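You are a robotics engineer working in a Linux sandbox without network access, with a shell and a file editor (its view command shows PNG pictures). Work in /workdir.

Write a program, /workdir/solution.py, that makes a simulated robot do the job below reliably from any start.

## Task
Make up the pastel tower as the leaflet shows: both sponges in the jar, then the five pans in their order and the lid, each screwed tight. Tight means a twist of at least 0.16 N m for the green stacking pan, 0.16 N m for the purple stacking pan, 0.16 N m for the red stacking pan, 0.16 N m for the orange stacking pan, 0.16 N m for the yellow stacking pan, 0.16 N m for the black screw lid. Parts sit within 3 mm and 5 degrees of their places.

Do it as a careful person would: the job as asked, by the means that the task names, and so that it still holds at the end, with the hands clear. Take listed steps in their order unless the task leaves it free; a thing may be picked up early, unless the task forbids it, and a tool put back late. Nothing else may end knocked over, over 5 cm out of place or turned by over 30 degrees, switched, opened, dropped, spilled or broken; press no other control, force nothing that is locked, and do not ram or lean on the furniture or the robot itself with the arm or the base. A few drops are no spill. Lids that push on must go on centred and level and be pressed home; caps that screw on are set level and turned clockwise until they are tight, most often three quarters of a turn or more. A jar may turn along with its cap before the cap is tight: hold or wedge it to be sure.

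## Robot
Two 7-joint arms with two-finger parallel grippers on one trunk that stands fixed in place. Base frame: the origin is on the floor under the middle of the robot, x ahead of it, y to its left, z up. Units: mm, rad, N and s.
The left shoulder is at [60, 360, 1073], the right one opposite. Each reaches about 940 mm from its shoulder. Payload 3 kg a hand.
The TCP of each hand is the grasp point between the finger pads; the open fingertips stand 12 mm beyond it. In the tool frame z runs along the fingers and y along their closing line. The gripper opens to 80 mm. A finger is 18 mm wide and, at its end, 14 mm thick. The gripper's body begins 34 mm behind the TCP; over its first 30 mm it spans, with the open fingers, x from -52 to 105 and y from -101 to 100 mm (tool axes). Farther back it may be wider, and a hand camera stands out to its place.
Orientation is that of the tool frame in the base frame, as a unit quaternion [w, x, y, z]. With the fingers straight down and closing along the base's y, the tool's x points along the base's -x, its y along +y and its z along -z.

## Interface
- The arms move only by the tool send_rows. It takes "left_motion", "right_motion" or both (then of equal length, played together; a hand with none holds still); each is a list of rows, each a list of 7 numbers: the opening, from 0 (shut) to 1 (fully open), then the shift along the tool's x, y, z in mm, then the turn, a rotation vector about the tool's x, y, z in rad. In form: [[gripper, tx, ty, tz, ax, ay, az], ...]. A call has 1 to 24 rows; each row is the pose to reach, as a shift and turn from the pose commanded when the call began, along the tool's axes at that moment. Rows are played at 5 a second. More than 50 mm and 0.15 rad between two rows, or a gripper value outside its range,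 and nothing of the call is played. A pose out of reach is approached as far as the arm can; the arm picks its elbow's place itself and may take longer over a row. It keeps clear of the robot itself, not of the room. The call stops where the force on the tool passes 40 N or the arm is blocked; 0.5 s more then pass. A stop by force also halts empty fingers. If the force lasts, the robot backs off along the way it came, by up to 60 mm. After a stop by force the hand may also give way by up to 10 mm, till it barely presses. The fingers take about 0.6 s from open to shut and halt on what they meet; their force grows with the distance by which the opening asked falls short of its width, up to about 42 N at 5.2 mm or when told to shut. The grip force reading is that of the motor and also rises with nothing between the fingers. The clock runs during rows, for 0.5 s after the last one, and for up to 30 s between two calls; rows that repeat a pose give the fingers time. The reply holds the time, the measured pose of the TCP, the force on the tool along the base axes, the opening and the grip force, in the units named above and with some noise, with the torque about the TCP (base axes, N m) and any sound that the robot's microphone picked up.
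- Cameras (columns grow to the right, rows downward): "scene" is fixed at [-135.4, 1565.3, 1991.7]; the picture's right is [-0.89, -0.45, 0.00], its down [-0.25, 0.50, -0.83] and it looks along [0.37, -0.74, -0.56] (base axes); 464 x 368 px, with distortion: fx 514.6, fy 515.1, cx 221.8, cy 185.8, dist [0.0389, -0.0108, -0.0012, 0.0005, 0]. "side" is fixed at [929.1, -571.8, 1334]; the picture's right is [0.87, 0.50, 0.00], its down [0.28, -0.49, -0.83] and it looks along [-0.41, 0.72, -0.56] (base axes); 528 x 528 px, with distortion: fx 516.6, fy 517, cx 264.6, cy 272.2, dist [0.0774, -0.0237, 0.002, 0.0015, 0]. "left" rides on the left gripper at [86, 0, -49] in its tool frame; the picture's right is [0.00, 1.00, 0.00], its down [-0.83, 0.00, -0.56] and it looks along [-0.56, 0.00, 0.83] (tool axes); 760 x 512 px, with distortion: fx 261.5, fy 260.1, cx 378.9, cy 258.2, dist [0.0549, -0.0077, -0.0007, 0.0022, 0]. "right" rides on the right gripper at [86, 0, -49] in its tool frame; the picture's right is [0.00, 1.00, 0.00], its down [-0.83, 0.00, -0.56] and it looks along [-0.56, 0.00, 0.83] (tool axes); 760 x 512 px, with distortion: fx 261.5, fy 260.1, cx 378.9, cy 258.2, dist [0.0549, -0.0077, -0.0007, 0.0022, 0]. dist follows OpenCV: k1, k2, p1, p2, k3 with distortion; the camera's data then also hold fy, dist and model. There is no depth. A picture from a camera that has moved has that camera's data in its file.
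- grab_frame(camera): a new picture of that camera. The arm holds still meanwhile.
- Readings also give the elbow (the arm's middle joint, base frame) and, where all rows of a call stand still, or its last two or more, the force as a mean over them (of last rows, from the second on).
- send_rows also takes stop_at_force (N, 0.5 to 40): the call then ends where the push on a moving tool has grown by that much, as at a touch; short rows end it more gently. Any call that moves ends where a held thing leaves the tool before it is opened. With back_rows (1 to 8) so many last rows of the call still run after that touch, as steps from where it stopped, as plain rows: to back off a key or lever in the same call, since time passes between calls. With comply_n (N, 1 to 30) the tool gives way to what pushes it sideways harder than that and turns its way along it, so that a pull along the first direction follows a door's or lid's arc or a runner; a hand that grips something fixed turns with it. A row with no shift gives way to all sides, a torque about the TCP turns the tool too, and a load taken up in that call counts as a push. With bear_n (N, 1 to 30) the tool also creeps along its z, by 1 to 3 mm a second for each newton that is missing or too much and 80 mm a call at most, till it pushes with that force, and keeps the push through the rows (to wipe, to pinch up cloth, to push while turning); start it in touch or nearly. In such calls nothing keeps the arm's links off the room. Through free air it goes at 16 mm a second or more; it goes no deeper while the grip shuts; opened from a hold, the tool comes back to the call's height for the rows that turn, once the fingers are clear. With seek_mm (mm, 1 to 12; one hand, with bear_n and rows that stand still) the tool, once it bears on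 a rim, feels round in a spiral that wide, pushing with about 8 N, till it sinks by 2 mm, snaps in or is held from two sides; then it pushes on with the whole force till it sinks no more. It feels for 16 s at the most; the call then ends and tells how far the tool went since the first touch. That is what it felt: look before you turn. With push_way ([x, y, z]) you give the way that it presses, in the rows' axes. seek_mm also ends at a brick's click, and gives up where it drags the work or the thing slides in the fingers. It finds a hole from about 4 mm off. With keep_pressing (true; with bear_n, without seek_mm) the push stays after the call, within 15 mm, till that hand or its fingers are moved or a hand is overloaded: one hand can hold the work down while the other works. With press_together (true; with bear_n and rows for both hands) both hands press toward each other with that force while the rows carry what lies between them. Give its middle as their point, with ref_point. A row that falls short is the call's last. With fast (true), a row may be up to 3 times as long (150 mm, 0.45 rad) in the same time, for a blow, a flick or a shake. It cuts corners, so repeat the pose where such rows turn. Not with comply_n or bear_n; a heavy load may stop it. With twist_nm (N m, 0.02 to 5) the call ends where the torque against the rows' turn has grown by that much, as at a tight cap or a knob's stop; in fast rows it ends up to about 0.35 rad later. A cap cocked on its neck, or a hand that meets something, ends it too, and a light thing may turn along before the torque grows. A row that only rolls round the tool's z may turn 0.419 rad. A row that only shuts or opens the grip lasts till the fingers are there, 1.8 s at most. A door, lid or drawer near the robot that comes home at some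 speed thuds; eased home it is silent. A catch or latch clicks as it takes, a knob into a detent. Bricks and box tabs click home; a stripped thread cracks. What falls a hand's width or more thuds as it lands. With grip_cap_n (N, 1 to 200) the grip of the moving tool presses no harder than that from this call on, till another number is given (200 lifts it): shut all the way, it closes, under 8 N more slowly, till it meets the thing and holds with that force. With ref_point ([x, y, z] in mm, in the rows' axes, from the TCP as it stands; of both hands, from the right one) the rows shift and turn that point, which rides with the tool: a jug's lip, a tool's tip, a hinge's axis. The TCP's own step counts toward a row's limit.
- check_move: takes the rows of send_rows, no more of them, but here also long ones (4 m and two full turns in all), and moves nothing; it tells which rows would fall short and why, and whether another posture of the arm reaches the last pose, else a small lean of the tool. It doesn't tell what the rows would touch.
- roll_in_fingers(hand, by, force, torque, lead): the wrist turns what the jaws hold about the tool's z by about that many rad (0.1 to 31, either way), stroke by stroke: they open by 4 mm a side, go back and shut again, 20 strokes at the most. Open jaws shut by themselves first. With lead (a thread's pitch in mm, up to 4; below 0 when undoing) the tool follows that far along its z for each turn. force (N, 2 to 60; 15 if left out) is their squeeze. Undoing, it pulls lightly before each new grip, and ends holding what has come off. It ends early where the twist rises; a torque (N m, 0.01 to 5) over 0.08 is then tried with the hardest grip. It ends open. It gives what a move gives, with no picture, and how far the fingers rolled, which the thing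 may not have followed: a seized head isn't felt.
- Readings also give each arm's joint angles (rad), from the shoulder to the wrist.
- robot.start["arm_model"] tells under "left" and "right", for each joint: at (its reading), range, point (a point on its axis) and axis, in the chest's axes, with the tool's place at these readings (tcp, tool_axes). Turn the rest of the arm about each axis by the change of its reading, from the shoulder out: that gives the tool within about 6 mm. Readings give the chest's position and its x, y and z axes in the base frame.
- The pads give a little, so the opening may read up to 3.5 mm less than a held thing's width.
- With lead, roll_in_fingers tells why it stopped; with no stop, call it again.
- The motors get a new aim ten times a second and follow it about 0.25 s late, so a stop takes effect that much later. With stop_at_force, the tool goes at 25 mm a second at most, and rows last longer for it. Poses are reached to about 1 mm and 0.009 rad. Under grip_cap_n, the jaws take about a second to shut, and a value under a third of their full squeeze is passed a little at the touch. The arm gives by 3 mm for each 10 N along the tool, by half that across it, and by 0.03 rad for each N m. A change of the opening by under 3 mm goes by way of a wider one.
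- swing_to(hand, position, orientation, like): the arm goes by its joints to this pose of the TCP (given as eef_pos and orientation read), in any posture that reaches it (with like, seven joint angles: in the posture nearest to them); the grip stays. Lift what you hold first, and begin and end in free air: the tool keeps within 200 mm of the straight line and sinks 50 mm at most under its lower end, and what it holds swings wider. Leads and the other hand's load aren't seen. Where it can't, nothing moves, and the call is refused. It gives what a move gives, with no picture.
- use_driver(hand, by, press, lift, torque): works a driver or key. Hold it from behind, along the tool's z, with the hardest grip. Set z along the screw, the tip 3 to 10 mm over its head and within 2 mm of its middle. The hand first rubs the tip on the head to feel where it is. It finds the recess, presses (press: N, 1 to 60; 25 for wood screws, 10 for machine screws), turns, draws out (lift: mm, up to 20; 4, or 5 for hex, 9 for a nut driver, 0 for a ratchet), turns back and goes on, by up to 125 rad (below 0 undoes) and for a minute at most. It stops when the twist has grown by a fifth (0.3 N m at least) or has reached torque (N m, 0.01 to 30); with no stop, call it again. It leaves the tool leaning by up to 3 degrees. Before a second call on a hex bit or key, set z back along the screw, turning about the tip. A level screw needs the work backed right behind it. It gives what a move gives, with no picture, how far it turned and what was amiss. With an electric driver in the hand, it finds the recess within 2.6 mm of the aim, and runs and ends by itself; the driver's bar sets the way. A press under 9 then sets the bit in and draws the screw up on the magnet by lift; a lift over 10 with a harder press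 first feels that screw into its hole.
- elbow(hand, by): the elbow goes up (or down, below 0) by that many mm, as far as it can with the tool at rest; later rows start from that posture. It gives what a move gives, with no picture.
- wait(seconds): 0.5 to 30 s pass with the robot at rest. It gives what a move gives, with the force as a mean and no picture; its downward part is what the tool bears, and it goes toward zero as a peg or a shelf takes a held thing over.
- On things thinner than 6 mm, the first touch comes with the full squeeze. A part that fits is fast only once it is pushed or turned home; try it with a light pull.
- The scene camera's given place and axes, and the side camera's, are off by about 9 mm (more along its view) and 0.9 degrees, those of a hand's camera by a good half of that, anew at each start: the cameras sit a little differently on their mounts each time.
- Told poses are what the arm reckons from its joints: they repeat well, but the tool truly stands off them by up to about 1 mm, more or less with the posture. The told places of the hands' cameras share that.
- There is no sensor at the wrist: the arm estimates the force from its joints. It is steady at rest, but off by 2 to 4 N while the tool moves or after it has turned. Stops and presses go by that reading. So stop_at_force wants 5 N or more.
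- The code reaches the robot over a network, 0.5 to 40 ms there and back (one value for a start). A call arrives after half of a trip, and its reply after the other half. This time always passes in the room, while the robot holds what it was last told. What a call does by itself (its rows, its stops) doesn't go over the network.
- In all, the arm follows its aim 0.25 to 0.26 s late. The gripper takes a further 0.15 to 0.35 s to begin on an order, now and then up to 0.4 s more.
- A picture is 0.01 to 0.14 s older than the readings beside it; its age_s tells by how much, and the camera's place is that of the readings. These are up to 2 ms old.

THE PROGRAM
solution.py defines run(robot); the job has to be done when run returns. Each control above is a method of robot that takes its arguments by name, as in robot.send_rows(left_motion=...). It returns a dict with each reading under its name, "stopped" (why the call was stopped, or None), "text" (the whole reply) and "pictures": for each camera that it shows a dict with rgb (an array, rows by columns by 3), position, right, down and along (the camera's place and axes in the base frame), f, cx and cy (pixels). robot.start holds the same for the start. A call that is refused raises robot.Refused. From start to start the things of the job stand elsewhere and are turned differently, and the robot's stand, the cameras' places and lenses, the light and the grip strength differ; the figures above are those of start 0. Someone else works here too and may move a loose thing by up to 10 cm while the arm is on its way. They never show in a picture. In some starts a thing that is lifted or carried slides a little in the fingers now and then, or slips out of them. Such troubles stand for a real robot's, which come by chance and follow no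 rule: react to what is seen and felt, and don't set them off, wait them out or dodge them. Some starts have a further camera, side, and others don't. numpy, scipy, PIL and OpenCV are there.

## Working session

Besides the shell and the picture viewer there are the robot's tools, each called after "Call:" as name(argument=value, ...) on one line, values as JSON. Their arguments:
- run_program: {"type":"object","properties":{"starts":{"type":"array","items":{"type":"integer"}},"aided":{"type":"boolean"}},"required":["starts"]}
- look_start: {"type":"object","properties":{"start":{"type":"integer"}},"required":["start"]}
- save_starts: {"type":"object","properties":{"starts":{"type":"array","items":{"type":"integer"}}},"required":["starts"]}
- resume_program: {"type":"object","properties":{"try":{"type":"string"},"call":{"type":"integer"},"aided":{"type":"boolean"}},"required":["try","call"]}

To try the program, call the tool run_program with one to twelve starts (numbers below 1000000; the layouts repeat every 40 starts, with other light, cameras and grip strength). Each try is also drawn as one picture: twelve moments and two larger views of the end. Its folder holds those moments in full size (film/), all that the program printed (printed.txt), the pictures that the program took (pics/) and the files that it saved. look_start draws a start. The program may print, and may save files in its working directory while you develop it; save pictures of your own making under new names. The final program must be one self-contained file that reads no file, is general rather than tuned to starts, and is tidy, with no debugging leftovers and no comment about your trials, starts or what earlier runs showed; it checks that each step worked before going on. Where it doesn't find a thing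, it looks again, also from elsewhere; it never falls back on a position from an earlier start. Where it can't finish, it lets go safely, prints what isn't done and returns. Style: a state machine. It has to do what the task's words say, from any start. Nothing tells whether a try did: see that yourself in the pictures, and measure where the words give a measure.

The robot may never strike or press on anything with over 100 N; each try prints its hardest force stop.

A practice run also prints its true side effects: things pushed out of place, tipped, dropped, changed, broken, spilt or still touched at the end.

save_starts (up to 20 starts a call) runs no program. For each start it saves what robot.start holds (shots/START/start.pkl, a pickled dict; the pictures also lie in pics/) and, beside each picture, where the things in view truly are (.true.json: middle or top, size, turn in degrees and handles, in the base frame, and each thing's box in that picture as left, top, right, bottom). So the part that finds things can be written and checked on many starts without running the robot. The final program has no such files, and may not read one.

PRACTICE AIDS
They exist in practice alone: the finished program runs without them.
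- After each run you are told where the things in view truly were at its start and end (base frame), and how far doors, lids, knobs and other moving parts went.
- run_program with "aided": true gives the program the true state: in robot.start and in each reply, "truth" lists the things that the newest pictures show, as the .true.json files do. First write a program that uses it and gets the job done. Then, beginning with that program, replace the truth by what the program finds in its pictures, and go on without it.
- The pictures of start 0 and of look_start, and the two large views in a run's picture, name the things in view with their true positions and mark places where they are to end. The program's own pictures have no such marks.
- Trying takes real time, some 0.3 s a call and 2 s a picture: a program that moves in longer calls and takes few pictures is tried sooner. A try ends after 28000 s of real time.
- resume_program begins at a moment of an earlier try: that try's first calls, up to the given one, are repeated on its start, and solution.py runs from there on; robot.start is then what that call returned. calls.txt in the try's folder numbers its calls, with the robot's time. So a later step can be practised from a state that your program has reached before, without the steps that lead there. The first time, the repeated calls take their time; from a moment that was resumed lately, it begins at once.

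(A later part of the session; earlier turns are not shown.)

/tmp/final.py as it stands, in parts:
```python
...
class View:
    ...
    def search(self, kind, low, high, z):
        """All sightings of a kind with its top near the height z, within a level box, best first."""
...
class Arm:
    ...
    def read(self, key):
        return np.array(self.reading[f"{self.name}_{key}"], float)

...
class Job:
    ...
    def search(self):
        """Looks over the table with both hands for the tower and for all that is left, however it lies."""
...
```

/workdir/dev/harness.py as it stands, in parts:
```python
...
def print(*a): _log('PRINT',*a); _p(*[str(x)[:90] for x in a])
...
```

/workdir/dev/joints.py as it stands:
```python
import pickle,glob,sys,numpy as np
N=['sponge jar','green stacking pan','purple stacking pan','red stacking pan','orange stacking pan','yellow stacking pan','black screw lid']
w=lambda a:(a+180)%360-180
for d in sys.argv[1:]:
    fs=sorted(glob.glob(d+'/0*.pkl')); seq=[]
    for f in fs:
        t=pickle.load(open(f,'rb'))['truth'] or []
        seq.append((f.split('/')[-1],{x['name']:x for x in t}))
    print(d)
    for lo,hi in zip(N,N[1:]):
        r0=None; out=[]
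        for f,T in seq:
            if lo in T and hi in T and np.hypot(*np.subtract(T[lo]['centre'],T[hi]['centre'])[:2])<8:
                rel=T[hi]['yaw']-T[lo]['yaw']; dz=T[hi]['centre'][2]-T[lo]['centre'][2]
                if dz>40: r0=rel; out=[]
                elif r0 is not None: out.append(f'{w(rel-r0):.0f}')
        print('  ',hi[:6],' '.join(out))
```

Call:
run_program(starts=[38,1001,1003,1005,1007,1009,1011,1013,1015,1017,1019,1021], aided=true)

```text
start 38: the program ran to its end; ended at 783 s after 445 calls; force stops 0; side effects: none; picture: runs/026_start38/film.png
truly, at the start (base frame, mm): sponge jar middle [699.0, -281.0, 757.0], turned 108.0 degrees; round tinting sponge middle [586.0, -53.0, 747.0], turned 19.0 degrees; round tinting sponge middle [438.0, -181.0, 747.0], turned 20.0 degrees; green stacking pan middle [467.0, -328.0, 750.0], turned 144.0 degrees; purple stacking pan middle [562.0, 49.0, 750.0], turned 19.0 degrees; red stacking pan middle [526.0, -170.0, 750.0], turned 65.0 degrees; orange stacking pan middle [631.0, 146.0, 750.0], turned -126.0 degrees; yellow stacking pan middle [704.0, 16.0, 750.0], turned -172.0 degrees; black screw lid middle [746.0, -83.0, 746.0], turned -70.0 degrees; crepe leaf middle [614.0, 315.0, 770.0], turned 0.0 degrees; small petal middle [492.0, 300.0, 772.0], turned 0.0 degrees; crepe leaf middle [614.0, 385.0, 770.0], turned 0.0 degrees; small petal middle [492.0, 350.0, 772.0], turned 0.0 degrees; petal drying bar middle [588.0, 350.0, 750.0], turned -90.0 degrees; small petal middle [492.0, 400.0, 772.0], turned 0.0 degrees; petal drying bar middle [478.0, 400.0, 750.0], turned -90.0 degrees
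truly, at the end (base frame, mm): sponge jar middle [642.0, -134.0, 757.0], turned -51.0 degrees; round tinting sponge middle [642.0, -134.0, 765.0], turned -140.0 degrees; round tinting sponge middle [642.0, -133.0, 751.0], turned -139.0 degrees; green stacking pan middle [642.0, -134.0, 778.0], turned -8.0 degrees; purple stacking pan middle [642.0, -134.0, 792.0], turned -78.0 degrees; red stacking pan middle [642.0, -134.0, 806.0], turned 167.0 degrees; orange stacking pan middle [642.0, -134.0, 820.0], turned 6.0 degrees; yellow stacking pan middle [642.0, -134.0, 834.0], turned 140.0 degrees; black screw lid middle [642.0, -134.0, 845.0], turned 153.0 degrees; small petal middle [492.0, 450.0, 772.0], turned 0.0 degrees; small petal middle [492.0, 400.0, 772.0], turned 0.0 degrees; small petal middle [492.0, 350.0, 772.0], turned 0.0 degrees; petal drying bar middle [478.0, 400.0, 750.0], turned -90.0 degrees; small petal middle [492.0, 300.0, 772.0], turned 0.0 degrees; crepe leaf middle [614.0, 385.0, 770.0], turned 0.0 degrees; large flower centre middle [598.0, 470.0, 751.0], turned -90.0 degrees
The tower is made up.
calls 445 real 1106

start 1001: the program ran to its end; ended at 822 s after 470 calls; force stops 0; side effects: none; picture: runs/026_start1001/film.png
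truly, at the start (base frame, mm): sponge jar middle [679.0, -218.0, 757.0], turned 150.0 degrees; round tinting sponge middle [629.0, 7.0, 747.0], turned -113.0 degrees; round tinting sponge middle [773.0, -190.0, 747.0], turned -108.0 degrees; green stacking pan middle [677.0, -81.0, 750.0], turned 2.0 degrees; purple stacking pan middle [727.0, 155.0, 750.0], turned 44.0 degrees; red stacking pan middle [560.0, 183.0, 750.0], turned -142.0 degrees; orange stacking pan middle [762.0, -68.0, 750.0], turned -169.0 degrees; yellow stacking pan middle [758.0, 48.0, 750.0], turned 162.0 degrees; black screw lid middle [576.0, -124.0, 746.0], turned 70.0 degrees; small petal middle [592.0, 400.0, 772.0], turned 0.0 degrees; crepe leaf middle [714.0, 415.0, 770.0], turned 0.0 degrees; small petal middle [592.0, 450.0, 772.0], turned 0.0 degrees; leaflet middle [1007.0, 7.0, 873.0], turned -98.0 degrees; petal drying bar middle [688.0, 450.0, 750.0], turned -90.0 degrees; crepe leaf middle [714.0, 485.0, 770.0], turned 0.0 degrees
truly, at the end (base frame, mm): sponge jar middle [565.0, 19.0, 757.0], turned 133.0 degrees; round tinting sponge middle [566.0, 18.0, 765.0], turned -129.0 degrees; round tinting sponge middle [565.0, 18.0, 751.0], turned -114.0 degrees; green stacking pan middle [565.0, 19.0, 778.0], turned -14.0 degrees; purple stacking pan middle [565.0, 19.0, 792.0], turned 100.0 degrees; red stacking pan middle [565.0, 19.0, 806.0], turned 79.0 degrees; orange stacking pan middle [565.0, 19.0, 820.0], turned -143.0 degrees; yellow stacking pan middle [565.0, 19.0, 834.0], turned -114.0 degrees; black screw lid middle [565.0, 19.0, 845.0], turned 15.0 degrees; small petal middle [592.0, 450.0, 772.0], turned 0.0 degrees; small petal middle [592.0, 400.0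, 772.0], turned 0.0 degrees; small petal middle [592.0, 500.0, 772.0], turned 0.0 degrees; small petal middle [592.0, 550.0, 772.0], turned 0.0 degrees; petal drying bar middle [578.0, 500.0, 750.0], turned -90.0 degrees; small petal middle [592.0, 600.0, 772.0], turned 0.0 degrees; crepe leaf middle [714.0, 415.0, 770.0], turned 0.0 degrees
Setback in bring: stopped in row 11 (left hand): the held thing left the tool; the command
The tower is made up.
calls 470 real 1087

start 1003: the program ran to its end; ended at 743 s after 421 calls; force stops 0; side effects: none; picture: runs/026_start1003/film.png
truly, at the start (base frame, mm): sponge jar middle [603.0, -162.0, 757.0], turned 0.0 degrees; round tinting sponge middle [710.0, -131.0, 747.0], turned 166.0 degrees; round tinting sponge middle [506.0, -103.0, 747.0], turned -152.0 degrees; green stacking pan middle [757.0, -318.0, 750.0], turned -37.0 degrees; purple stacking pan middle [776.0, 5.0, 750.0], turned 131.0 degrees; red stacking pan middle [531.0, -284.0, 750.0], turned -15.0 degrees; orange stacking pan middle [738.0, 100.0, 750.0], turned -100.0 degrees; yellow stacking pan middle [565.0, 17.0, 750.0], turned 74.0 degrees; black screw lid middle [665.0, -270.0, 746.0], turned 177.0 degrees; crepe leaf middle [664.0, 315.0, 770.0], turned 0.0 degrees; small petal middle [542.0, 300.0, 772.0], turned 0.0 degrees; crepe leaf middle [664.0, 385.0, 770.0], turned 0.0 degrees; small petal middle [542.0, 350.0, 772.0], turned 0.0 degrees; petal drying bar middle [638.0, 350.0, 750.0], turned -90.0 degrees; small petal middle [542.0, 400.0, 772.0], turned 0.0 degrees; petal drying bar middle [528.0, 400.0, 750.0], turned -90.0 degrees
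truly, at the end (base frame, mm): sponge jar middle [600.0, -135.0, 757.0], turned -41.0 degrees; round tinting sponge middle [600.0, -134.0, 765.0], turned 126.0 degrees; round tinting sponge middle [601.0, -134.0, 751.0], turned 167.0 degrees; green stacking pan middle [600.0, -135.0, 778.0], turned -73.0 degrees; purple stacking pan middle [600.0, -135.0, 792.0], turned -100.0 degrees; red stacking pan middle [600.0, -135.0, 806.0], turned -127.0 degrees; orange stacking pan middle [600.0, -135.0, 820.0], turned -151.0 degrees; yellow stacking pan middle [600.0, -135.0, 834.0], turned -161.0 degrees; black screw lid middle [600.0, -135.0, 845.0], turned 123.0 degrees; small petal middle [542.0, 450.0, 772.0], turned 0.0 degrees; small petal middle [542.0, 400.0, 772.0], turned 0.0 degrees; small petal middle [542.0, 500.0, 772.0], turned 0.0 degrees; small petal middle [542.0, 350.0, 772.0], turned 0.0 degrees; petal drying bar middle [528.0, 400.0, 750.0], turned -90.0 degrees; small petal middle [542.0, 300.0, 772.0], turned 0.0 degrees; crepe leaf middle [664.0, 385.0, 770.0], turned 0.0 degrees
The tower is made up.
calls 421 real 1011

start 1005: the program ran to its end; ended at 709 s after 401 calls; force stops 0; side effects: none; picture: runs/026_start1005/film.png
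truly, at the start (base frame, mm): sponge jar middle [484.0, 68.0, 757.0], turned -99.0 degrees; round tinting sponge middle [499.0, -44.0, 747.0], turned -116.0 degrees; round tinting sponge middle [736.0, -102.0, 747.0], turned -100.0 degrees; green stacking pan middle [647.0, -172.0, 750.0], turned 61.0 degrees; purple stacking pan middle [635.0, 123.0, 750.0], turned 36.0 degrees; red stacking pan middle [503.0, -270.0, 750.0], turned -160.0 degrees; orange stacking pan middle [574.0, 228.0, 750.0], turned 76.0 degrees; yellow stacking pan middle [708.0, 2.0, 750.0], turned -178.0 degrees; black screw lid middle [611.0, -48.0, 746.0], turned 59.0 degrees; small petal middle [492.0, 350.0, 772.0], turned 0.0 degrees; small petal middle [492.0, 400.0, 772.0], turned 0.0 degrees; crepe leaf middle [614.0, 365.0, 770.0], turned 0.0 degrees; small petal middle [492.0, 450.0, 772.0], turned 0.0 degrees; petal drying bar middle [478.0, 450.0, 750.0], turned -90.0 degrees; crepe leaf middle [614.0, 435.0, 770.0], turned 0.0 degrees; petal drying bar middle [588.0, 400.0, 750.0], turned -90.0 degrees
truly, at the end (base frame, mm): sponge jar middle [503.0, 43.0, 757.0], turned -95.0 degrees; round tinting sponge middle [504.0, 43.0, 765.0], turned -112.0 degrees; round tinting sponge middle [503.0, 43.0, 751.0], turned -97.0 degrees; green stacking pan middle [503.0, 43.0, 778.0], turned 72.0 degrees; purple stacking pan middle [503.0, 43.0, 792.0], turned 167.0 degrees; red stacking pan middle [503.0, 43.0, 806.0], turned 139.0 degrees; orange stacking pan middle [503.0, 43.0, 820.0], turned 134.0 degrees; yellow stacking pan middle [503.0, 43.0, 834.0], turned -42.0 degrees; black screw lid middle [503.0, 43.0, 845.0], turned 4.0 degrees; small petal middle [492.0,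 450.0, 772.0], turned 0.0 degrees; small petal middle [492.0, 400.0, 772.0], turned 0.0 degrees; small petal middle [492.0, 500.0, 772.0], turned 0.0 degrees; small petal middle [492.0, 350.0, 772.0], turned 0.0 degrees; small petal middle [492.0, 550.0, 772.0], turned 0.0 degrees; petal drying bar middle [478.0, 450.0, 750.0], turned -90.0 degrees; crepe leaf middle [614.0, 435.0, 770.0], turned 0.0 degrees
The tower is made up.
calls 401 real 993

start 1007: the program ran to its end; ended at 768 s after 439 calls; force stops 0; side effects: none; picture: runs/026_start1007/film.png
truly, at the start (base frame, mm): sponge jar middle [652.0, -29.0, 757.0], turned -151.0 degrees; round tinting sponge middle [550.0, -52.0, 747.0], turned -62.0 degrees; round tinting sponge middle [410.0, -121.0, 747.0], turned -51.0 degrees; green stacking pan middle [557.0, -165.0, 750.0], turned -52.0 degrees; purple stacking pan middle [520.0, 249.0, 750.0], turned -140.0 degrees; red stacking pan middle [401.0, -16.0, 750.0], turned -112.0 degrees; orange stacking pan middle [518.0, 50.0, 750.0], turned 31.0 degrees; yellow stacking pan middle [669.0, 101.0, 750.0], turned 174.0 degrees; black screw lid middle [652.0, -177.0, 746.0], turned -76.0 degrees; small petal middle [442.0, 400.0, 772.0], turned 0.0 degrees; crepe leaf middle [564.0, 415.0, 770.0], turned 0.0 degrees; small petal middle [442.0, 450.0, 772.0], turned 0.0 degrees; petal drying bar middle [538.0, 450.0, 750.0], turned -90.0 degrees; crepe leaf middle [564.0, 485.0, 770.0], turned 0.0 degrees; small petal middle [442.0, 500.0, 772.0], turned 0.0 degrees; petal drying bar middle [428.0, 500.0, 750.0], turned -90.0 degrees
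truly, at the end (base frame, mm): sponge jar middle [627.0, -48.0, 757.0], turned -120.0 degrees; round tinting sponge middle [629.0, -48.0, 765.0], turned -31.0 degrees; round tinting sponge middle [628.0, -49.0, 751.0], turned -27.0 degrees; green stacking pan middle [627.0, -48.0, 778.0], turned -17.0 degrees; purple stacking pan middle [627.0, -48.0, 792.0], turned -55.0 degrees; red stacking pan middle [627.0, -48.0, 806.0], turned 176.0 degrees; orange stacking pan middle [627.0, -48.0, 820.0], turned 7.0 degrees; yellow stacking pan middle [627.0, -48.0, 834.0], turned -41.0 degrees; black screw lid middle [627.0, -48.0, 845.0], turned -129.0 degrees; small petal middle [442.0, 450.0, 772.0], turned 0.0 degrees; small petal middle [442.0, 500.0, 772.0], turned 0.0 degrees; small petal middle [442.0, 400.0, 772.0], turned 0.0 degrees; small petal middle [442.0, 550.0, 772.0], turned 0.0 degrees; petal drying bar middle [428.0, 500.0, 750.0], turned -90.0 degrees; small petal middle [442.0, 600.0, 772.0], turned 0.0 degrees; crepe leaf middle [564.0, 485.0, 770.0], turned 0.0 degrees
The tower is made up.
calls 439 real 1087

start 1009: the program ran to its end; ended at 705 s after 402 calls; force stops 0; side effects: none; picture: runs/026_start1009/film.png
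truly, at the start (base frame, mm): sponge jar middle [654.0, -158.0, 757.0], turned 31.0 degrees; round tinting sponge middle [693.0, -66.0, 747.0], turned 135.0 degrees; round tinting sponge middle [753.0, -185.0, 747.0], turned 6.0 degrees; green stacking pan middle [842.0, -338.0, 750.0], turned 160.0 degrees; purple stacking pan middle [593.0, -368.0, 750.0], turned -116.0 degrees; red stacking pan middle [586.0, -253.0, 750.0], turned 27.0 degrees; orange stacking pan middle [528.0, 42.0, 750.0], turned 2.0 degrees; yellow stacking pan middle [723.0, 183.0, 750.0], turned -1.0 degrees; black screw lid middle [549.0, -55.0, 746.0], turned 26.0 degrees; small petal middle [542.0, 250.0, 772.0], turned 0.0 degrees; small petal middle [542.0, 300.0, 772.0], turned 0.0 degrees; crepe leaf middle [664.0, 265.0, 770.0], turned 0.0 degrees; small petal middle [542.0, 350.0, 772.0], turned 0.0 degrees; petal drying bar middle [638.0, 300.0, 750.0], turned -90.0 degrees; petal drying bar middle [528.0, 350.0, 750.0], turned -90.0 degrees; crepe leaf middle [664.0, 335.0, 770.0], turned 0.0 degrees
truly, at the end (base frame, mm): sponge jar middle [684.0, 15.0, 757.0], turned 22.0 degrees; round tinting sponge middle [684.0, 16.0, 765.0], turned 124.0 degrees; round tinting sponge middle [684.0, 15.0, 751.0], turned -6.0 degrees; green stacking pan middle [684.0, 15.0, 778.0], turned 172.0 degrees; purple stacking pan middle [684.0, 15.0, 792.0], turned 4.0 degrees; red stacking pan middle [684.0, 15.0, 806.0], turned -88.0 degrees; orange stacking pan middle [684.0, 15.0, 820.0], turned 15.0 degrees; yellow stacking pan middle [684.0, 15.0, 834.0], turned -10.0 degrees; black screw lid middle [684.0, 15.0, 845.0], turned -24.0 degrees; small petal middle [542.0, 450.0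, 772.0], turned 0.0 degrees; small petal middle [542.0, 400.0, 772.0], turned 0.0 degrees; small petal middle [542.0, 350.0, 772.0], turned 0.0 degrees; small petal middle [542.0, 300.0, 772.0], turned 0.0 degrees; petal drying bar middle [528.0, 350.0, 750.0], turned -90.0 degrees; small petal middle [542.0, 250.0, 772.0], turned 0.0 degrees; crepe leaf middle [664.0, 335.0, 770.0], turned 0.0 degrees
The tower is made up.
calls 402 real 983

start 1011: the program ran to its end; ended at 772 s after 443 calls; force stops 0; side effects: none; picture: runs/026_start1011/film.png
truly, at the start (base frame, mm): sponge jar middle [563.0, 152.0, 757.0], turned 99.0 degrees; round tinting sponge middle [698.0, -153.0, 747.0], turned 23.0 degrees; round tinting sponge middle [625.0, 45.0, 747.0], turned -44.0 degrees; green stacking pan middle [722.0, -62.0, 750.0], turned 89.0 degrees; purple stacking pan middle [667.0, 139.0, 750.0], turned 6.0 degrees; red stacking pan middle [618.0, -215.0, 750.0], turned 64.0 degrees; orange stacking pan middle [724.0, 294.0, 750.0], turned 15.0 degrees; yellow stacking pan middle [615.0, -46.0, 750.0], turned -172.0 degrees; black screw lid middle [805.0, -90.0, 746.0], turned -172.0 degrees; small petal middle [592.0, 400.0, 772.0], turned 0.0 degrees; small petal middle [592.0, 450.0, 772.0], turned 0.0 degrees; small petal middle [592.0, 500.0, 772.0], turned 0.0 degrees; petal drying bar middle [578.0, 500.0, 750.0], turned -90.0 degrees; small petal middle [592.0, 550.0, 772.0], turned 0.0 degrees; crepe leaf middle [714.0, 415.0, 770.0], turned 0.0 degrees; petal drying bar middle [688.0, 450.0, 750.0], turned -90.0 degrees
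truly, at the end (base frame, mm): sponge jar middle [709.0, 34.0, 757.0], turned -177.0 degrees; round tinting sponge middle [710.0, 35.0, 751.0], turned 106.0 degrees; round tinting sponge middle [710.0, 35.0, 765.0], turned 39.0 degrees; green stacking pan middle [709.0, 34.0, 778.0], turned 180.0 degrees; purple stacking pan middle [709.0, 34.0, 792.0], turned -140.0 degrees; red stacking pan middle [709.0, 34.0, 806.0], turned 66.0 degrees; orange stacking pan middle [709.0, 34.0, 820.0], turned 127.0 degrees; yellow stacking pan middle [709.0, 34.0, 834.0], turned -147.0 degrees; black screw lid middle [709.0, 34.0, 845.0], turned -42.0 degrees; small petal middle [592.0, 450.0, 772.0], turned 0.0 degrees; small petal middle [592.0, 400.0, 772.0], turned 0.0 degrees; small petal middle [592.0, 500.0, 772.0], turned 0.0 degrees; small petal middle [592.0, 550.0, 772.0], turned 0.0 degrees; petal drying bar middle [578.0, 500.0, 750.0], turned -90.0 degrees; small petal middle [592.0, 600.0, 772.0], turned 0.0 degrees; crepe leaf middle [714.0, 415.0, 770.0], turned 0.0 degrees
Setback in bring: stopped in row 7 (left hand): the held thing left the tool; the commande
The tower is made up.
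calls 443 real 1054

start 1013: the program ran to its end; ended at 733 s after 418 calls; force stops 0; side effects: none; picture: runs/026_start1013/film.png
truly, at the start (base frame, mm): sponge jar middle [532.0, -59.0, 757.0], turned 76.0 degrees; round tinting sponge middle [472.0, -185.0, 747.0], turned 149.0 degrees; round tinting sponge middle [506.0, 205.0, 747.0], turned 68.0 degrees; green stacking pan middle [736.0, -156.0, 750.0], turned -103.0 degrees; purple stacking pan middle [688.0, 27.0, 750.0], turned 164.0 degrees; red stacking pan middle [642.0, -88.0, 750.0], turned -73.0 degrees; orange stacking pan middle [723.0, 248.0, 750.0], turned 127.0 degrees; yellow stacking pan middle [589.0, 278.0, 750.0], turned -41.0 degrees; black screw lid middle [570.0, 69.0, 746.0], turned 174.0 degrees; small petal middle [492.0, 450.0, 772.0], turned 0.0 degrees; small petal middle [492.0, 500.0, 772.0], turned 0.0 degrees; crepe leaf middle [614.0, 465.0, 770.0], turned 0.0 degrees; small petal middle [492.0, 550.0, 772.0], turned 0.0 degrees; crepe leaf middle [614.0, 535.0, 770.0], turned 0.0 degrees; petal drying bar middle [588.0, 500.0, 750.0], turned -90.0 degrees; leaflet middle [906.0, 31.0, 873.0], turned -91.0 degrees
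truly, at the end (base frame, mm): sponge jar middle [495.0, -65.0, 757.0], turned -26.0 degrees; round tinting sponge middle [495.0, -65.0, 765.0], turned 47.0 degrees; round tinting sponge middle [495.0, -65.0, 751.0], turned -34.0 degrees; green stacking pan middle [495.0, -65.0, 778.0], turned -133.0 degrees; purple stacking pan middle [495.0, -65.0, 792.0], turned -179.0 degrees; red stacking pan middle [495.0, -65.0, 806.0], turned 122.0 degrees; orange stacking pan middle [495.0, -65.0, 820.0], turned 11.0 degrees; yellow stacking pan middle [495.0, -65.0, 834.0], turned 10.0 degrees; black screw lid middle [495.0, -65.0, 845.0], turned 13.0 degrees; small petal middle [492.0, 450.0, 772.0], turned 0.0 degrees; small petal middle [492.0, 500.0, 772.0], turned 0.0 degrees; small petal middle [492.0, 550.0, 772.0], turned 0.0 degrees; petal drying bar middle [478.0, 550.0, 750.0], turned -90.0 degrees; crepe leaf middle [614.0, 465.0, 770.0], turned 0.0 degrees; crepe leaf middle [614.0, 535.0, 770.0], turned 0.0 degrees; petal drying bar middle [588.0, 500.0, 750.0], turned -90.0 degrees
The yellow pan does not sit true in the fingers; it is taken afresh.
The tower is made up.
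calls 418 real 1069

start 1015: the program ran to its end; ended at 874 s after 497 calls; force stops 0; side effects: none; picture: runs/026_start1015/film.png
truly, at the start (base frame, mm): sponge jar middle [622.0, -68.0, 757.0], turned -129.0 degrees; round tinting sponge middle [580.0, 22.0, 747.0], turned 64.0 degrees; round tinting sponge middle [471.0, 140.0, 747.0], turned 76.0 degrees; green stacking pan middle [470.0, 56.0, 750.0], turned 42.0 degrees; purple stacking pan middle [568.0, 102.0, 750.0], turned -4.0 degrees; red stacking pan middle [505.0, -149.0, 750.0], turned 136.0 degrees; orange stacking pan middle [796.0, 309.0, 750.0], turned -138.0 degrees; yellow stacking pan middle [693.0, 45.0, 750.0], turned 146.0 degrees; black screw lid middle [665.0, 171.0, 746.0], turned 75.0 degrees; small petal middle [492.0, 450.0, 772.0], turned 0.0 degrees; crepe leaf middle [614.0, 465.0, 770.0], turned 0.0 degrees; small petal middle [492.0, 500.0, 772.0], turned 0.0 degrees; crepe leaf middle [614.0, 535.0, 770.0], turned 0.0 degrees; small petal middle [492.0, 550.0, 772.0], turned 0.0 degrees; petal drying bar middle [588.0, 500.0, 750.0], turned -90.0 degrees; petal drying bar middle [478.0, 550.0, 750.0], turned -90.0 degrees
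truly, at the end (base frame, mm): sponge jar middle [645.0, -106.0, 757.0], turned 14.0 degrees; round tinting sponge middle [645.0, -107.0, 751.0], turned -154.0 degrees; round tinting sponge middle [644.0, -107.0, 765.0], turned -142.0 degrees; green stacking pan middle [645.0, -106.0, 778.0], turned -167.0 degrees; purple stacking pan middle [645.0, -106.0, 792.0], turned -35.0 degrees; red stacking pan middle [645.0, -106.0, 806.0], turned -94.0 degrees; orange stacking pan middle [645.0, -106.0, 820.0], turned -177.0 degrees; yellow stacking pan middle [645.0, -106.0, 834.0], turned -136.0 degrees; black screw lid middle [645.0, -106.0, 845.0], turned -30.0 degrees; small petal middle [492.0, 450.0, 772.0], turned 0.0 degrees; small petal middle [492.0, 500.0, 772.0], turned 0.0 degrees; small petal middle [492.0, 550.0, 772.0], turned 0.0 degrees; petal drying bar middle [478.0, 550.0, 750.0], turned -90.0 degrees; crepe leaf middle [614.0, 465.0, 770.0], turned 0.0 degrees; crepe leaf middle [614.0, 535.0, 770.0], turned 0.0 degrees; petal drying bar middle [588.0, 500.0, 750.0], turned -90.0 degrees
The red pan does not sit true in the fingers; it is taken afresh.
Setback in bring: stopped in row 7 (left hand): the held thing left the tool; the commande
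The orange pan does not sit true in the fingers; it is taken afresh.
Setback in put_down: stopped in row 17 (left hand): the held thing left the tool; the comm
The tower is made up.
calls 497 real 1171

start 1017: the program ran to its end; ended at 819 s after 464 calls; force stops 0; side effects: none; picture: runs/026_start1017/film.png
truly, at the start (base frame, mm): sponge jar middle [685.0, 287.0, 757.0], turned 171.0 degrees; round tinting sponge middle [599.0, -50.0, 747.0], turned 162.0 degrees; round tinting sponge middle [573.0, 204.0, 747.0], turned -81.0 degrees; green stacking pan middle [734.0, -144.0, 750.0], turned 62.0 degrees; purple stacking pan middle [479.0, 109.0, 750.0], turned 130.0 degrees; red stacking pan middle [559.0, -232.0, 750.0], turned -63.0 degrees; orange stacking pan middle [492.0, 208.0, 750.0], turned -34.0 degrees; yellow stacking pan middle [529.0, 0.0, 750.0], turned 0.0 degrees; black screw lid middle [671.0, 36.0, 746.0], turned 9.0 degrees; small petal middle [492.0, 450.0, 772.0], turned 0.0 degrees; small petal middle [492.0, 400.0, 772.0], turned 0.0 degrees; small petal middle [492.0, 500.0, 772.0], turned 0.0 degrees; crepe leaf middle [614.0, 415.0, 770.0], turned 0.0 degrees; crepe leaf middle [614.0, 485.0, 770.0], turned 0.0 degrees; small petal middle [492.0, 550.0, 772.0], turned 0.0 degrees; petal drying bar middle [478.0, 500.0, 750.0], turned -90.0 degrees
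truly, at the end (base frame, mm): sponge jar middle [639.0, 150.0, 757.0], turned 163.0 degrees; round tinting sponge middle [637.0, 151.0, 751.0], turned 153.0 degrees; round tinting sponge middle [639.0, 150.0, 765.0], turned -89.0 degrees; green stacking pan middle [639.0, 150.0, 778.0], turned 67.0 degrees; purple stacking pan middle [639.0, 150.0, 792.0], turned -108.0 degrees; red stacking pan middle [639.0, 150.0, 806.0], turned -140.0 degrees; orange stacking pan middle [639.0, 150.0, 820.0], turned -47.0 degrees; yellow stacking pan middle [639.0, 150.0, 834.0], turned 143.0 degrees; black screw lid middle [639.0, 150.0, 845.0], turned -51.0 degrees; small petal middle [492.0, 450.0, 772.0], turned 0.0 degrees; small petal middle [492.0, 500.0, 772.0], turned 0.0 degrees; small petal middle [492.0, 400.0, 772.0], turned 0.0 degrees; small petal middle [492.0, 550.0, 772.0], turned 0.0 degrees; petal drying bar middle [478.0, 500.0, 750.0], turned -90.0 degrees; small petal middle [492.0, 600.0, 772.0], turned 0.0 degrees; crepe leaf middle [614.0, 485.0, 770.0], turned 0.0 degrees
The green pan does not sit true in the fingers; it is taken afresh.
The purple pan does not sit true in the fingers; it is taken afresh.
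The tower is made up.
calls 464 real 1087

start 1019: the program ran to its end; ended at 808 s after 459 calls; force stops 0; side effects: none; picture: runs/026_start1019/film.png
truly, at the start (base frame, mm): sponge jar middle [805.0, 239.0, 757.0], turned 167.0 degrees; round tinting sponge middle [614.0, 47.0, 747.0], turned 139.0 degrees; round tinting sponge middle [755.0, -15.0, 747.0], turned -107.0 degrees; green stacking pan middle [749.0, -168.0, 750.0], turned -67.0 degrees; purple stacking pan middle [755.0, 89.0, 750.0], turned 0.0 degrees; red stacking pan middle [623.0, -165.0, 750.0], turned 141.0 degrees; orange stacking pan middle [659.0, 176.0, 750.0], turned -27.0 degrees; yellow stacking pan middle [688.0, 2.0, 750.0], turned -178.0 degrees; black screw lid middle [666.0, -273.0, 746.0], turned -65.0 degrees; small petal middle [542.0, 350.0, 772.0], turned 0.0 degrees; small petal middle [542.0, 400.0, 772.0], turned 0.0 degrees; crepe leaf middle [664.0, 365.0, 770.0], turned 0.0 degrees; small petal middle [542.0, 450.0, 772.0], turned 0.0 degrees; petal drying bar middle [638.0, 400.0, 750.0], turned -90.0 degrees; petal drying bar middle [528.0, 450.0, 750.0], turned -90.0 degrees; crepe leaf middle [664.0, 435.0, 770.0], turned 0.0 degrees
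truly, at the end (base frame, mm): sponge jar middle [538.0, -35.0, 757.0], turned 127.0 degrees; round tinting sponge middle [536.0, -35.0, 765.0], turned 96.0 degrees; round tinting sponge middle [537.0, -35.0, 751.0], turned -148.0 degrees; green stacking pan middle [538.0, -35.0, 778.0], turned -105.0 degrees; purple stacking pan middle [538.0, -35.0, 792.0], turned 23.0 degrees; red stacking pan middle [538.0, -35.0, 806.0], turned -21.0 degrees; orange stacking pan middle [538.0, -35.0, 820.0], turned -67.0 degrees; yellow stacking pan middle [538.0, -35.0, 834.0], turned -44.0 degrees; black screw lid middle [538.0, -35.0, 845.0], turned -115.0 degrees; small petal middle [542.0, 450.0, 772.0], turned 0.0 degrees; small petal middle [542.0, 500.0, 772.0], turned 0.0 degrees; small petal middle [542.0, 400.0, 772.0], turned 0.0 degrees; small petal middle [542.0, 550.0, 772.0], turned 0.0 degrees; small petal middle [542.0, 350.0, 772.0], turned 0.0 degrees; petal drying bar middle [528.0, 450.0, 750.0], turned -90.0 degrees; crepe leaf middle [664.0, 435.0, 770.0], turned 0.0 degrees
Setback in put_down: stopped in row 13 (left hand): the held thing left the tool; the comm
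The sponge does not sit true in the fingers; it is taken afresh.
The tower is made up.
calls 459 real 1083

start 1021: the program ran to its end; ended at 739 s after 415 calls; force stops 0; side effects: none; picture: runs/026_start1021/film.png
truly, at the start (base frame, mm): sponge jar middle [780.0, -122.0, 757.0], turned -169.0 degrees; round tinting sponge middle [554.0, -189.0, 747.0], turned 19.0 degrees; round tinting sponge middle [544.0, 15.0, 747.0], turned -105.0 degrees; green stacking pan middle [608.0, -322.0, 750.0], turned -127.0 degrees; purple stacking pan middle [615.0, -97.0, 750.0], turned -21.0 degrees; red stacking pan middle [667.0, -200.0, 750.0], turned -121.0 degrees; orange stacking pan middle [783.0, -29.0, 750.0], turned 20.0 degrees; yellow stacking pan middle [685.0, 209.0, 750.0], turned 137.0 degrees; black screw lid middle [754.0, -224.0, 746.0], turned 12.0 degrees; crepe leaf middle [664.0, 315.0, 770.0], turned 0.0 degrees; small petal middle [542.0, 300.0, 772.0], turned 0.0 degrees; crepe leaf middle [664.0, 385.0, 770.0], turned 0.0 degrees; petal drying bar middle [638.0, 350.0, 750.0], turned -90.0 degrees; small petal middle [542.0, 350.0, 772.0], turned 0.0 degrees; small petal middle [542.0, 400.0, 772.0], turned 0.0 degrees; petal drying bar middle [528.0, 400.0, 750.0], turned -90.0 degrees
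truly, at the end (base frame, mm): sponge jar middle [582.0, 94.0, 757.0], turned 69.0 degrees; round tinting sponge middle [581.0, 96.0, 751.0], turned -104.0 degrees; round tinting sponge middle [582.0, 96.0, 765.0], turned 132.0 degrees; green stacking pan middle [582.0, 94.0, 778.0], turned 116.0 degrees; purple stacking pan middle [582.0, 94.0, 792.0], turned -7.0 degrees; red stacking pan middle [582.0, 94.0, 806.0], turned 18.0 degrees; orange stacking pan middle [582.0, 94.0, 820.0], turned -80.0 degrees; yellow stacking pan middle [582.0, 94.0, 834.0], turned -164.0 degrees; black screw lid middle [582.0, 94.0, 845.0], turned 25.0 degrees; small petal middle [542.0, 450.0, 772.0], turned 0.0 degrees; small petal middle [542.0, 400.0, 772.0], turned 0.0 degrees; small petal middle [542.0, 500.0, 772.0], turned 0.0 degrees; small petal middle [542.0, 350.0, 772.0], turned 0.0 degrees; petal drying bar middle [528.0, 400.0, 750.0], turned -90.0 degrees; small petal middle [542.0, 300.0, 772.0], turned 0.0 degrees; crepe leaf middle [664.0, 385.0, 770.0], turned 0.0 degrees
The tower is made up.
calls 415 real 1006
```

```bash
cd /workdir; python dev/joints.py runs/026_*/ | awk '/^runs/{printf "\n%s",$1; next}{printf "  %s:%s",$1,$NF}'; echo; grep -E "heights" runs/026_start38/log.txt; for d in runs/026_*; do echo "$d strokes $(grep -c heights $d/log.txt) maxF $(grep -oE 'F\[[^]]*\]' $d/log.txt | tr -d 'F[]' | awk '{f=sqrt($1*$1+$2*$2+$3*$3); if(f>m)m=f}END{print m}') lower $(grep -c lower_tower $d/log.txt)"; done
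```

```text
runs/026_start1001/  green:0  purple:0  red:-1  orange:1  yellow:1  black:0
runs/026_start1003/  green:5  purple:5  red:4  orange:7  yellow:5  black:5
runs/026_start1005/  green:5  purple:4  red:5  orange:4  yellow:4  black:4
runs/026_start1007/  green:1  purple:1  red:1  orange:0  yellow:0  black:0
runs/026_start1009/  green:7  purple:5  red:7  orange:7  yellow:8  black:7
runs/026_start1011/  green:7  purple:6  red:6  orange:7  yellow:12  black:8
runs/026_start1013/  green:1  purple:1  red:0  orange:-1  yellow:1  black:5
runs/026_start1015/  green:8  purple:8  red:6  orange:7  yellow:8  black:8
runs/026_start1017/  green:6  purple:6  red:8  orange:8  yellow:7  black:7
runs/026_start1019/  green:5  purple:5  red:6  orange:5  yellow:3  black:5
runs/026_start1021/  green:6  purple:7  red:5  orange:6  yellow:6  black:6
runs/026_start38/  green:4  purple:4  red:4  orange:5  yellow:2  black:5
     heights [2.0, 1.8, 1.4, 0.8, 0.3, 0.0, 0.0]
     heights [0.8, 0.8, 0.6, 0.5, 0.3, 0.0, -0.1]
     heights [0.6, 0.3, 0.1, -0.2, -0.2, -0.2, -0.2]
     heights [2.2, 1.8, 1.4, 0.9, 0.4, 0.6, 0.4]
     heights [1.1, 1.3, 1.0, 0.8, 0.6, 0.2, 0.0]
     heights [0.7, 0.2, 0.0, -0.3, 0.0, -0.2, -0.2]
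     heights [0.6, 0.4, 0.2, 0.0, 0.0, 0.0, 0.0]
     heights [3.7, 3.4, 3.1, 2.7, 2.4, 1.6, 0.8]
     heights [1.7, 1.4, 1.4, 1.2, 1.1, 0.7, 0.5]
runs/026_start1001 strokes 8 maxF 35.0964 lower 0
runs/026_start1003 strokes 8 maxF 34.2931 lower 0
runs/026_start1005 strokes 8 maxF 32.9123 lower 0
runs/026_start1007 strokes 9 maxF 34.5961 lower 0
runs/026_start1009 strokes 7 maxF 33.3904 lower 0
runs/026_start1011 strokes 7 maxF 32.3527 lower 1
runs/026_start1013 strokes 7 maxF 33.829 lower 0
runs/026_start1015 strokes 7 maxF 35.6136 lower 0
runs/026_start1017 strokes 8 maxF 35.954 lower 0
runs/026_start1019 strokes 8 maxF 34.5123 lower 0
runs/026_start1021 strokes 7 maxF 32.9317 lower 0
runs/026_start38 strokes 9 maxF 32.9079 lower 1
```

```bash
cd /workdir; for d in runs/026_start1011 runs/026_start38; do echo $d; grep -B22 -A3 "== lower_tower" $d/log.txt | cut -c1-140 | grep -v "look"; done; echo; python - <<'E'
import glob,re,collections
# all seats: height of first touch over expected
for d in sorted(glob.glob('runs/02[56]_*')):
    L=open(d+'/log.txt').read().split('\n'); out=[]
    for i,l in enumerate(L):
        if l.startswith('== seat'):
            z=lambda s: float(re.search(r'\[\s*\S+\s+\S+\s+(\S+?)\s*\]',s).group(1))
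            done=int(re.search(r'done=(\d)',l).group(1))
            # grip height
            j=max(k for k in range(i) if L[k].startswith('== pick'))
            g=[x for x in L[j:i] if re.search(r' n2 .* g[3-5]\d',x)][0]
            top=774+14*(done-2)
            exp=top-5.7+2.4+z(g)-740
            nxt=[x for x in L[i+1:] if x.startswith('==')][0].split()[1]
            out.append(f"{z(L[i+1])-exp:+.1f}{'' if nxt=='tighten' else '*'}")
    print(d[5:],*out)
E
```

```text
runs/026_start1011
     fit lid 804.41 -91.64 753.0 swell 0.30 sup 0.80
  380 r t666.0 n4 [803.9 -91.5 772.7] y111 F[ 0.7 -1.6  0.4] Tz0.09 w69.4 g0.0 q[ 0.3  1.3  0.  -1.6]  
  381 r t667.2 n3 [804.6 -92.  773.3] y112 F[ 0.2 -1.5  0.3] Tz0.05 w69.4 g0.1 q[ 0.3  1.3  0.  -1.6]  
  382 r t668.3 n3 [805.  -91.3 772.8] y111 F[ 0.  -1.7  0.9] Tz0.05 w69.4 g0.0 q[ 0.3  1.3  0.  -1.6]  
  383 r t670.2 n7 [805.  -91.5 755. ] y111 F[-0.2  0.3 -1.1] Tz0.16 w69.4 g0.0 q[ 0.3  1.3  0.  -1.6]  
  384 r t672.2 n2 [805.  -91.5 754.9] y111 F[-0.6  1.1 -1.3] Tz0.16 w53.8 g23.8 q[ 0.3  1.3  0.  -1.6]  
     fit lid 804.30 -90.85 752.9 swell 0.32 sup 0.83
== bring done=7 rt=938 
  386 r t676.1 n16 [710.2  33.3 911.3] y111 F[-1.1 -0.8 -0. ] Tz0.11 w53.8 g24.4 q[ 0.5  0.8  0.1 -1.4]  
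     fit yellow pan 710.87 34.65 844.0 swell 0.21 sup 0.88
     fit lid 709.86 34.73 909.3 swell 0.36 sup 0.74
  388 r t677.8 n5 [710.6  34.8 863.1] y111 F[-0.8  0.4 -0.6] Tz0.12 w53.4 g23.0 q[ 0.5  0.9  0.1 -1.4]  
  389 r t678.9 n3 [710.7  34.9 863.2] y111 F[0.2 0.7 1. ] Tz0.05 w53.4 g23.2 q[ 0.5  0.9  0.1 -1.4]  
== seat done=7 rt=949 
  390 r t680.5 n11 [711.   34.6 862. ] y111 F[-0.1 -0.6 -0.1] Tz0.03 w53.4 g23.0 q[ 0.5  0.9  0.1 -1.4] stopped in row 5 (right hand): touch
  391 r t681.2 n1 [710.9  34.4 875.4] y111 F[-0.5 -1.1 -4.2] Tz-0.06 w53.4 g23.1 q[ 0.5  0.9  0.1 -1.4]  
== bring done=7 rt=952 
  392 r t683.1 n7 [710.4  35.  912. ] y111 F[-0.9 -0.4 -3.8] Tz-0.16 w53.4 g22.6 q[ 0.5  0.9  0.1 -1.4]  
     fit yellow pan 711.89 30.25 844.0 swell -0.62 sup 0.00
== lower_tower done=7 rt=956 
  394 r t687.4 n20 [711.5  35.1 861.9] y111 F[ 2.2 -1.9  1. ] Tz0.12 w53.4 g23.0 q[ 0.5  0.9  0.1 -1.4] stopped in row 18 (right hand): touc
  395 r t688.7 n2 [710.9  34.4 862. ] y111 F[ 2.2 -0.1  1.2] Tz0.06 w65.5 g0.1 q[ 0.5  0.9  0.1 -1.4]  
  396 r t689.6 n2 [710.9  34.6 906.2] y111 F[ 1.5 -1.  -0.3] Tz0.06 w65.5 g0.1 q[ 0.5  0.9  0.1 -1.4]  
runs/026_start38
  382 r t675.3 n3 [746.5 -83.1 773.5] y-6 F[ 1.   2.9 -4.5] Tz0.09 w70.0 g0.1 q[ 0.4  1.  -0.   0.5]  
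  383 r t676.5 n3 [746.4 -83.3 772.6] y-6 F[ 1.4  2.4 -5.2] Tz0.1 w70.0 g0.1 q[ 0.4  1.  -0.   0.5]  
  384 r t678.4 n7 [746.2 -83.4 754.5] y-6 F[ 0.9 -0.1  1.2] Tz-0.02 w70.0 g0.1 q[ 0.4  1.  -0.   0.5]  
  385 r t680.2 n2 [746.2 -83.5 754.4] y-6 F[ 0.8 -0.   1.1] Tz-0.01 w54.8 g39.1 q[ 0.4  1.  -0.   0.5]  
     fit lid 746.64 -83.60 752.9 swell 0.04 sup 0.94
== bring done=7 rt=978 
  387 r t685.3 n22 [ 652.2 -129.5  869.7] y88 F[ 1.2 -2.9  3.2] Tz-0.04 w53.9 g35.9 q[ 0.1  0.5  0.3 -1. ]  
  388 r t687.1 n6 [ 641.2 -133.6  910.4] y98 F[ 0.8 -1.7  4. ] Tz-0.06 w53.9 g35.6 q[ 0.   0.4  0.4 -1.2]  
     fit yellow pan 641.60 -134.30 844.0 swell 0.04 sup 0.94
     fit lid 641.46 -134.98 908.9 swell -0.92 sup 0.81
  390 r t688.8 n5 [ 642.  -134.8  862.9] y98 F[-0.6 -0.5  4.3] Tz-0.15 w53.9 g35.7 q[ 0.1  0.5  0.3 -1.2]  
  391 r t689.9 n3 [ 641.9 -133.8  863. ] y98 F[-0.7 -0.1  4.3] Tz-0.14 w53.9 g35.2 q[ 0.1  0.5  0.3 -1.2]  
  392 r t691.0 n3 [ 640.7 -135.   861.8] y99 F[ 0.6 -0.6  3.9] Tz0.0 w53.9 g35.7 q[ 0.1  0.5  0.3 -1.2]  
== seat done=7 rt=994 
  393 r t693.0 n10 [ 640.9 -135.2  857.2] y99 F[-1.1 -0.1  0. ] Tz0.0 w53.9 g34.9 q[ 0.1  0.5  0.3 -1.2] stopped in row 7 (right hand): touc
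  394 r t693.7 n1 [ 641.1 -134.5  871. ] y99 F[-0.6 -0.4 -3. ] Tz-0.17 w53.9 g35.1 q[ 0.1  0.5  0.3 -1.2]  
== bring done=7 rt=998 
  395 r t695.6 n7 [ 641.2 -134.4  911.3] y99 F[-0.2 -1.  -2.7] Tz0.02 w53.9 g35.4 q[ 0.   0.4  0.4 -1.2]  
     fit yellow pan 639.89 -135.62 844.0 swell 0.01 sup 0.00
== lower_tower done=7 rt=1003 
  397 r t700.1 n20 [ 642.1 -134.6  857.4] y99 F[-1.7  0.5  0.9] Tz-0.18 w53.9 g34.8 q[ 0.1  0.5  0.3 -1.2] stopped in row 19 (right hand): t
  398 r t701.2 n2 [ 642.2 -134.6  857.4] y99 F[-1.6  0.5  1.8] Tz-0.17 w65.8 g0.0 q[ 0.1  0.5  0.3 -1.2]  
  399 r t702.1 n2 [ 641.8 -134.8  902. ] y99 F[ 0.3 -1.2 -0.2] Tz-0.05 w65.8 g0.1 q[ 0.   0.5  0.4 -1.2]  
Traceback (most recent call last):
  File "<stdin>", line 11, in <module>
IndexError: list index out of range
```

```bash
cd /workdir; cat > dev/seats.py <<'E'
import glob,re,sys
z=lambda s: float(re.search(r'\[\s*\S+\s+\S+\s+(\S+?)\s*\]',s).group(1))
w=lambda s: float(re.search(r' w([\d.]+) ',s).group(1))
for d in sys.argv[1:]:
    L=open(d+'/log.txt').read().split('\n'); out=[]
    for i,l in enumerate(L):
        if l.startswith(('== seat','== drop_sponge')):
            done=int(re.search(r'done=(\d)',l).group(1))
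            j=max(k for k in range(i) if L[k].startswith('== pick'))
            k=min(k for k in range(j,i) if L[k].startswith('== bring'))
            g=[x for x in L[j:k] if re.search(r' n2 .* w',x)][-1]
            last=[x for x in L[k:i] if ' w' in x and ' F[' in x][-1]
            top=774+14*(done-2)
            exp=top-5.7+2.4+z(g)-740
            nxt=[x for x in L[i+1:] if x.startswith('==')][0].split()[1]
            out.append((f"{z(L[i+1])-exp:+.1f}" if done>1 else 's')+f"/{w(last)-w(g):+.1f}{'' if nxt in('tighten','count_sponges') else '*'}")
    print(d[5:].ljust(15),*out)
E
python dev/seats.py runs/02[2356]_*
```

```text
022_start1      s/+0.0 s/+0.0 -0.2/+0.0 +0.2/+0.0 +0.4/+0.0 +0.1/+0.0 +0.5/+0.0 +0.6/+0.0
022_start15     s/+0.0
022_start17     s/+0.0 s/+0.0 +0.2/+0.0 +0.1/+0.0 +0.2/+0.0 +0.4/+0.0 +0.5/+0.0 +4.8/-0.5
022_start19     s/+0.0 s/+0.0 +0.1/+0.0 -0.1/+0.0 -0.3/+0.0 +0.4/+0.0 +0.6/+0.0
022_start20    
022_start21     s/+0.0 s/+0.0 +0.2/+0.0 +0.4/+0.0 +0.5/+0.0 +0.1/+0.0 +0.5/+0.0
022_start3      s/+0.0 s/+0.0 -0.2/+0.0 +0.0/+0.0 +0.4/+0.0 +0.2/+0.0 +0.6/-0.3 +0.2/+0.0
022_start4      s/+0.0 s/+0.0 +0.3/-0.4 +0.2/+0.0 +0.1/+0.0
023_start20     s/+0.0 s/-0.3 +0.0/+0.0 +0.5/+0.0 +0.2/+0.0 +0.2/+0.0 +0.3/+0.0
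023_start22     s/+0.0 s/+0.0 +0.2/+0.0 +0.2/+0.0 +0.3/+0.0 +0.5/+0.0 -0.1/+0.0 +0.5/+0.0
023_start23     s/+0.0 s/+0.0 +2.6/+0.0* +0.2/+0.0 +0.1/+0.0 +0.3/+0.0 +0.3/+0.0 +0.5/+0.0 +0.5/+0.0
023_start24     s/+0.0 s/+0.0 +0.1/+0.0 +0.1/+0.0 +0.0/+0.0 +0.4/+0.0 +0.7/+0.0
023_start26     s/+0.0 -0.1/+0.0
023_start28     s/+0.0 s/+0.0 -0.1/+0.0 +0.0/+0.0 +0.3/+0.0
023_start29     s/+0.0 -0.2/+0.0 -0.1/+0.0 +0.4/+0.0 +0.4/+0.0 +0.3/+0.0 +0.4/+0.0
023_start30     s/-0.1 s/+0.0 -0.1/+0.0 +0.1/+0.0 +0.5/+0.0 +0.5/+0.0
023_start31     s/+0.0 s/-0.2 +0.0/+0.0 +0.2/+0.0 +0.5/+0.0 +0.5/+0.0 +0.6/+0.0
023_start4      s/+0.0 s/+0.0 +0.1/-0.2 -0.1/+0.0 +0.5/+0.0 +0.1/+0.0 +0.7/-0.4 +0.5/+0.0
025_start16     s/-0.4 s/+0.0 -0.3/-0.6 +0.2/+0.0 +0.1/+0.0 +0.4/+0.0 +0.3/+0.0 +0.7/+0.0
025_start2      s/+0.0 s/+0.0 +0.1/+0.0 +0.3/+0.0 +0.2/+0.0 +0.6/+0.0 +0.9/+0.0 +0.1/+0.0
025_start32     s/+0.0 s/+0.0 -0.1/+0.0 +0.3/+0.0 +0.5/+0.0 +0.4/+0.0 +2.9/-0.9* +0.5/+0.0
025_start33     s/-0.2 s/+0.0 -0.2/+0.0 -0.1/+0.0 +0.4/+0.0 +0.5/+0.0 +0.7/+0.0 -0.3/+0.0
025_start34     s/+0.0 s/+0.0 +0.0/+0.0 +0.0/+0.0 +0.3/+0.0 +0.6/+0.0 +0.6/+0.0 +0.7/+0.0
025_start35     s/-0.3 s/+0.0 +2.8/+0.0* +0.0/+0.0 +0.3/+0.0 +0.2/+0.0 +0.4/+0.0 +0.7/+0.0 +0.6/+0.0
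025_start36     s/+0.0 s/+0.0 +0.8/+0.0 +0.1/+0.0 +0.3/+0.0 +0.3/+0.0 +0.2/+0.0 +0.7/+0.0
025_start37     s/+0.0 s/+0.0 +2.7/+0.0* +0.5/+0.0 +0.2/+0.0 +0.2/+0.0 +0.6/+0.0 +0.3/+0.0 +0.4/+0.0
025_start38     s/-0.2 s/+0.0 +0.5/+0.0 +0.2/+0.0 +0.5/-0.1 +0.4/+0.0 -0.7/+0.0 +0.4/+0.0
025_start39     s/+0.0 s/+0.0 +0.1/+0.0 +0.0/+0.0 +0.3/+0.0 +0.4/+0.0 +0.4/+0.0 +0.4/+0.0
026_start1001   s/-0.5 s/+0.0 -0.1/+0.0 +0.3/+0.0 +0.1/+0.0 +0.1/+0.0 +0.3/+0.0 +0.5/+0.0
026_start1003   s/+0.0 s/+0.0 -0.0/+0.0 +0.2/+0.0 +0.2/+0.0 +0.3/+0.0 +0.2/+0.0 +0.4/+0.0
026_start1005   s/+0.0 s/+0.0 -0.2/+0.0 +0.0/+0.0 +0.4/+0.0 +0.1/+0.0 +0.3/+0.0 +0.7/+0.0
026_start1007   s/+0.0 s/+0.0 +0.1/+0.0 +0.2/+0.0 +0.6/+0.1 +0.1/+0.0 +0.4/+0.0 +0.5/+0.0
026_start1009   s/+0.0 s/+0.0 -0.1/+0.0 +0.0/+0.0 -0.1/+0.0 +0.5/+0.0 +0.5/+0.0 +0.7/+0.0
026_start1011   s/+0.0 s/+0.0 -0.3/+0.0 +0.3/+0.0 -0.2/+0.0 +0.0/+0.0 +0.4/-0.4 +6.4/-0.4*
026_start1013   s/+0.0 s/+0.0 -0.2/+0.0 +0.0/+0.0 +0.2/+0.0 +0.5/+0.0 +0.5/+0.0 +0.2/+0.4
026_start1015   s/+0.0 s/+0.0 +0.3/+0.0 +0.3/+0.0 +0.4/+0.0 +0.3/+0.0 +0.5/+0.0 +1.1/+0.0
026_start1017   s/+0.0 s/+0.0 +0.2/+0.0 +0.2/+0.0 +0.9/-0.2 +0.3/+0.0 +0.6/+0.0 +0.6/+0.0
026_start1019   s/+0.0 s/+0.0 +2.9/+0.0* +0.2/+0.0 +0.1/+0.0 +0.5/+0.0 +0.6/+0.0 +0.9/+0.0 +0.3/+0.0
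026_start1021   s/+0.2 s/+0.0 +0.3/+0.0 +0.5/+0.0 -0.2/+0.0 +0.2/+0.0 +0.4/+0.0 +0.5/+0.0
026_start38     s/+0.0 s/+0.0 +0.7/+0.0 +0.2/+0.0 +0.7/+0.0 +0.6/+0.0 +0.5/-0.3 +2.1/-0.9*
```

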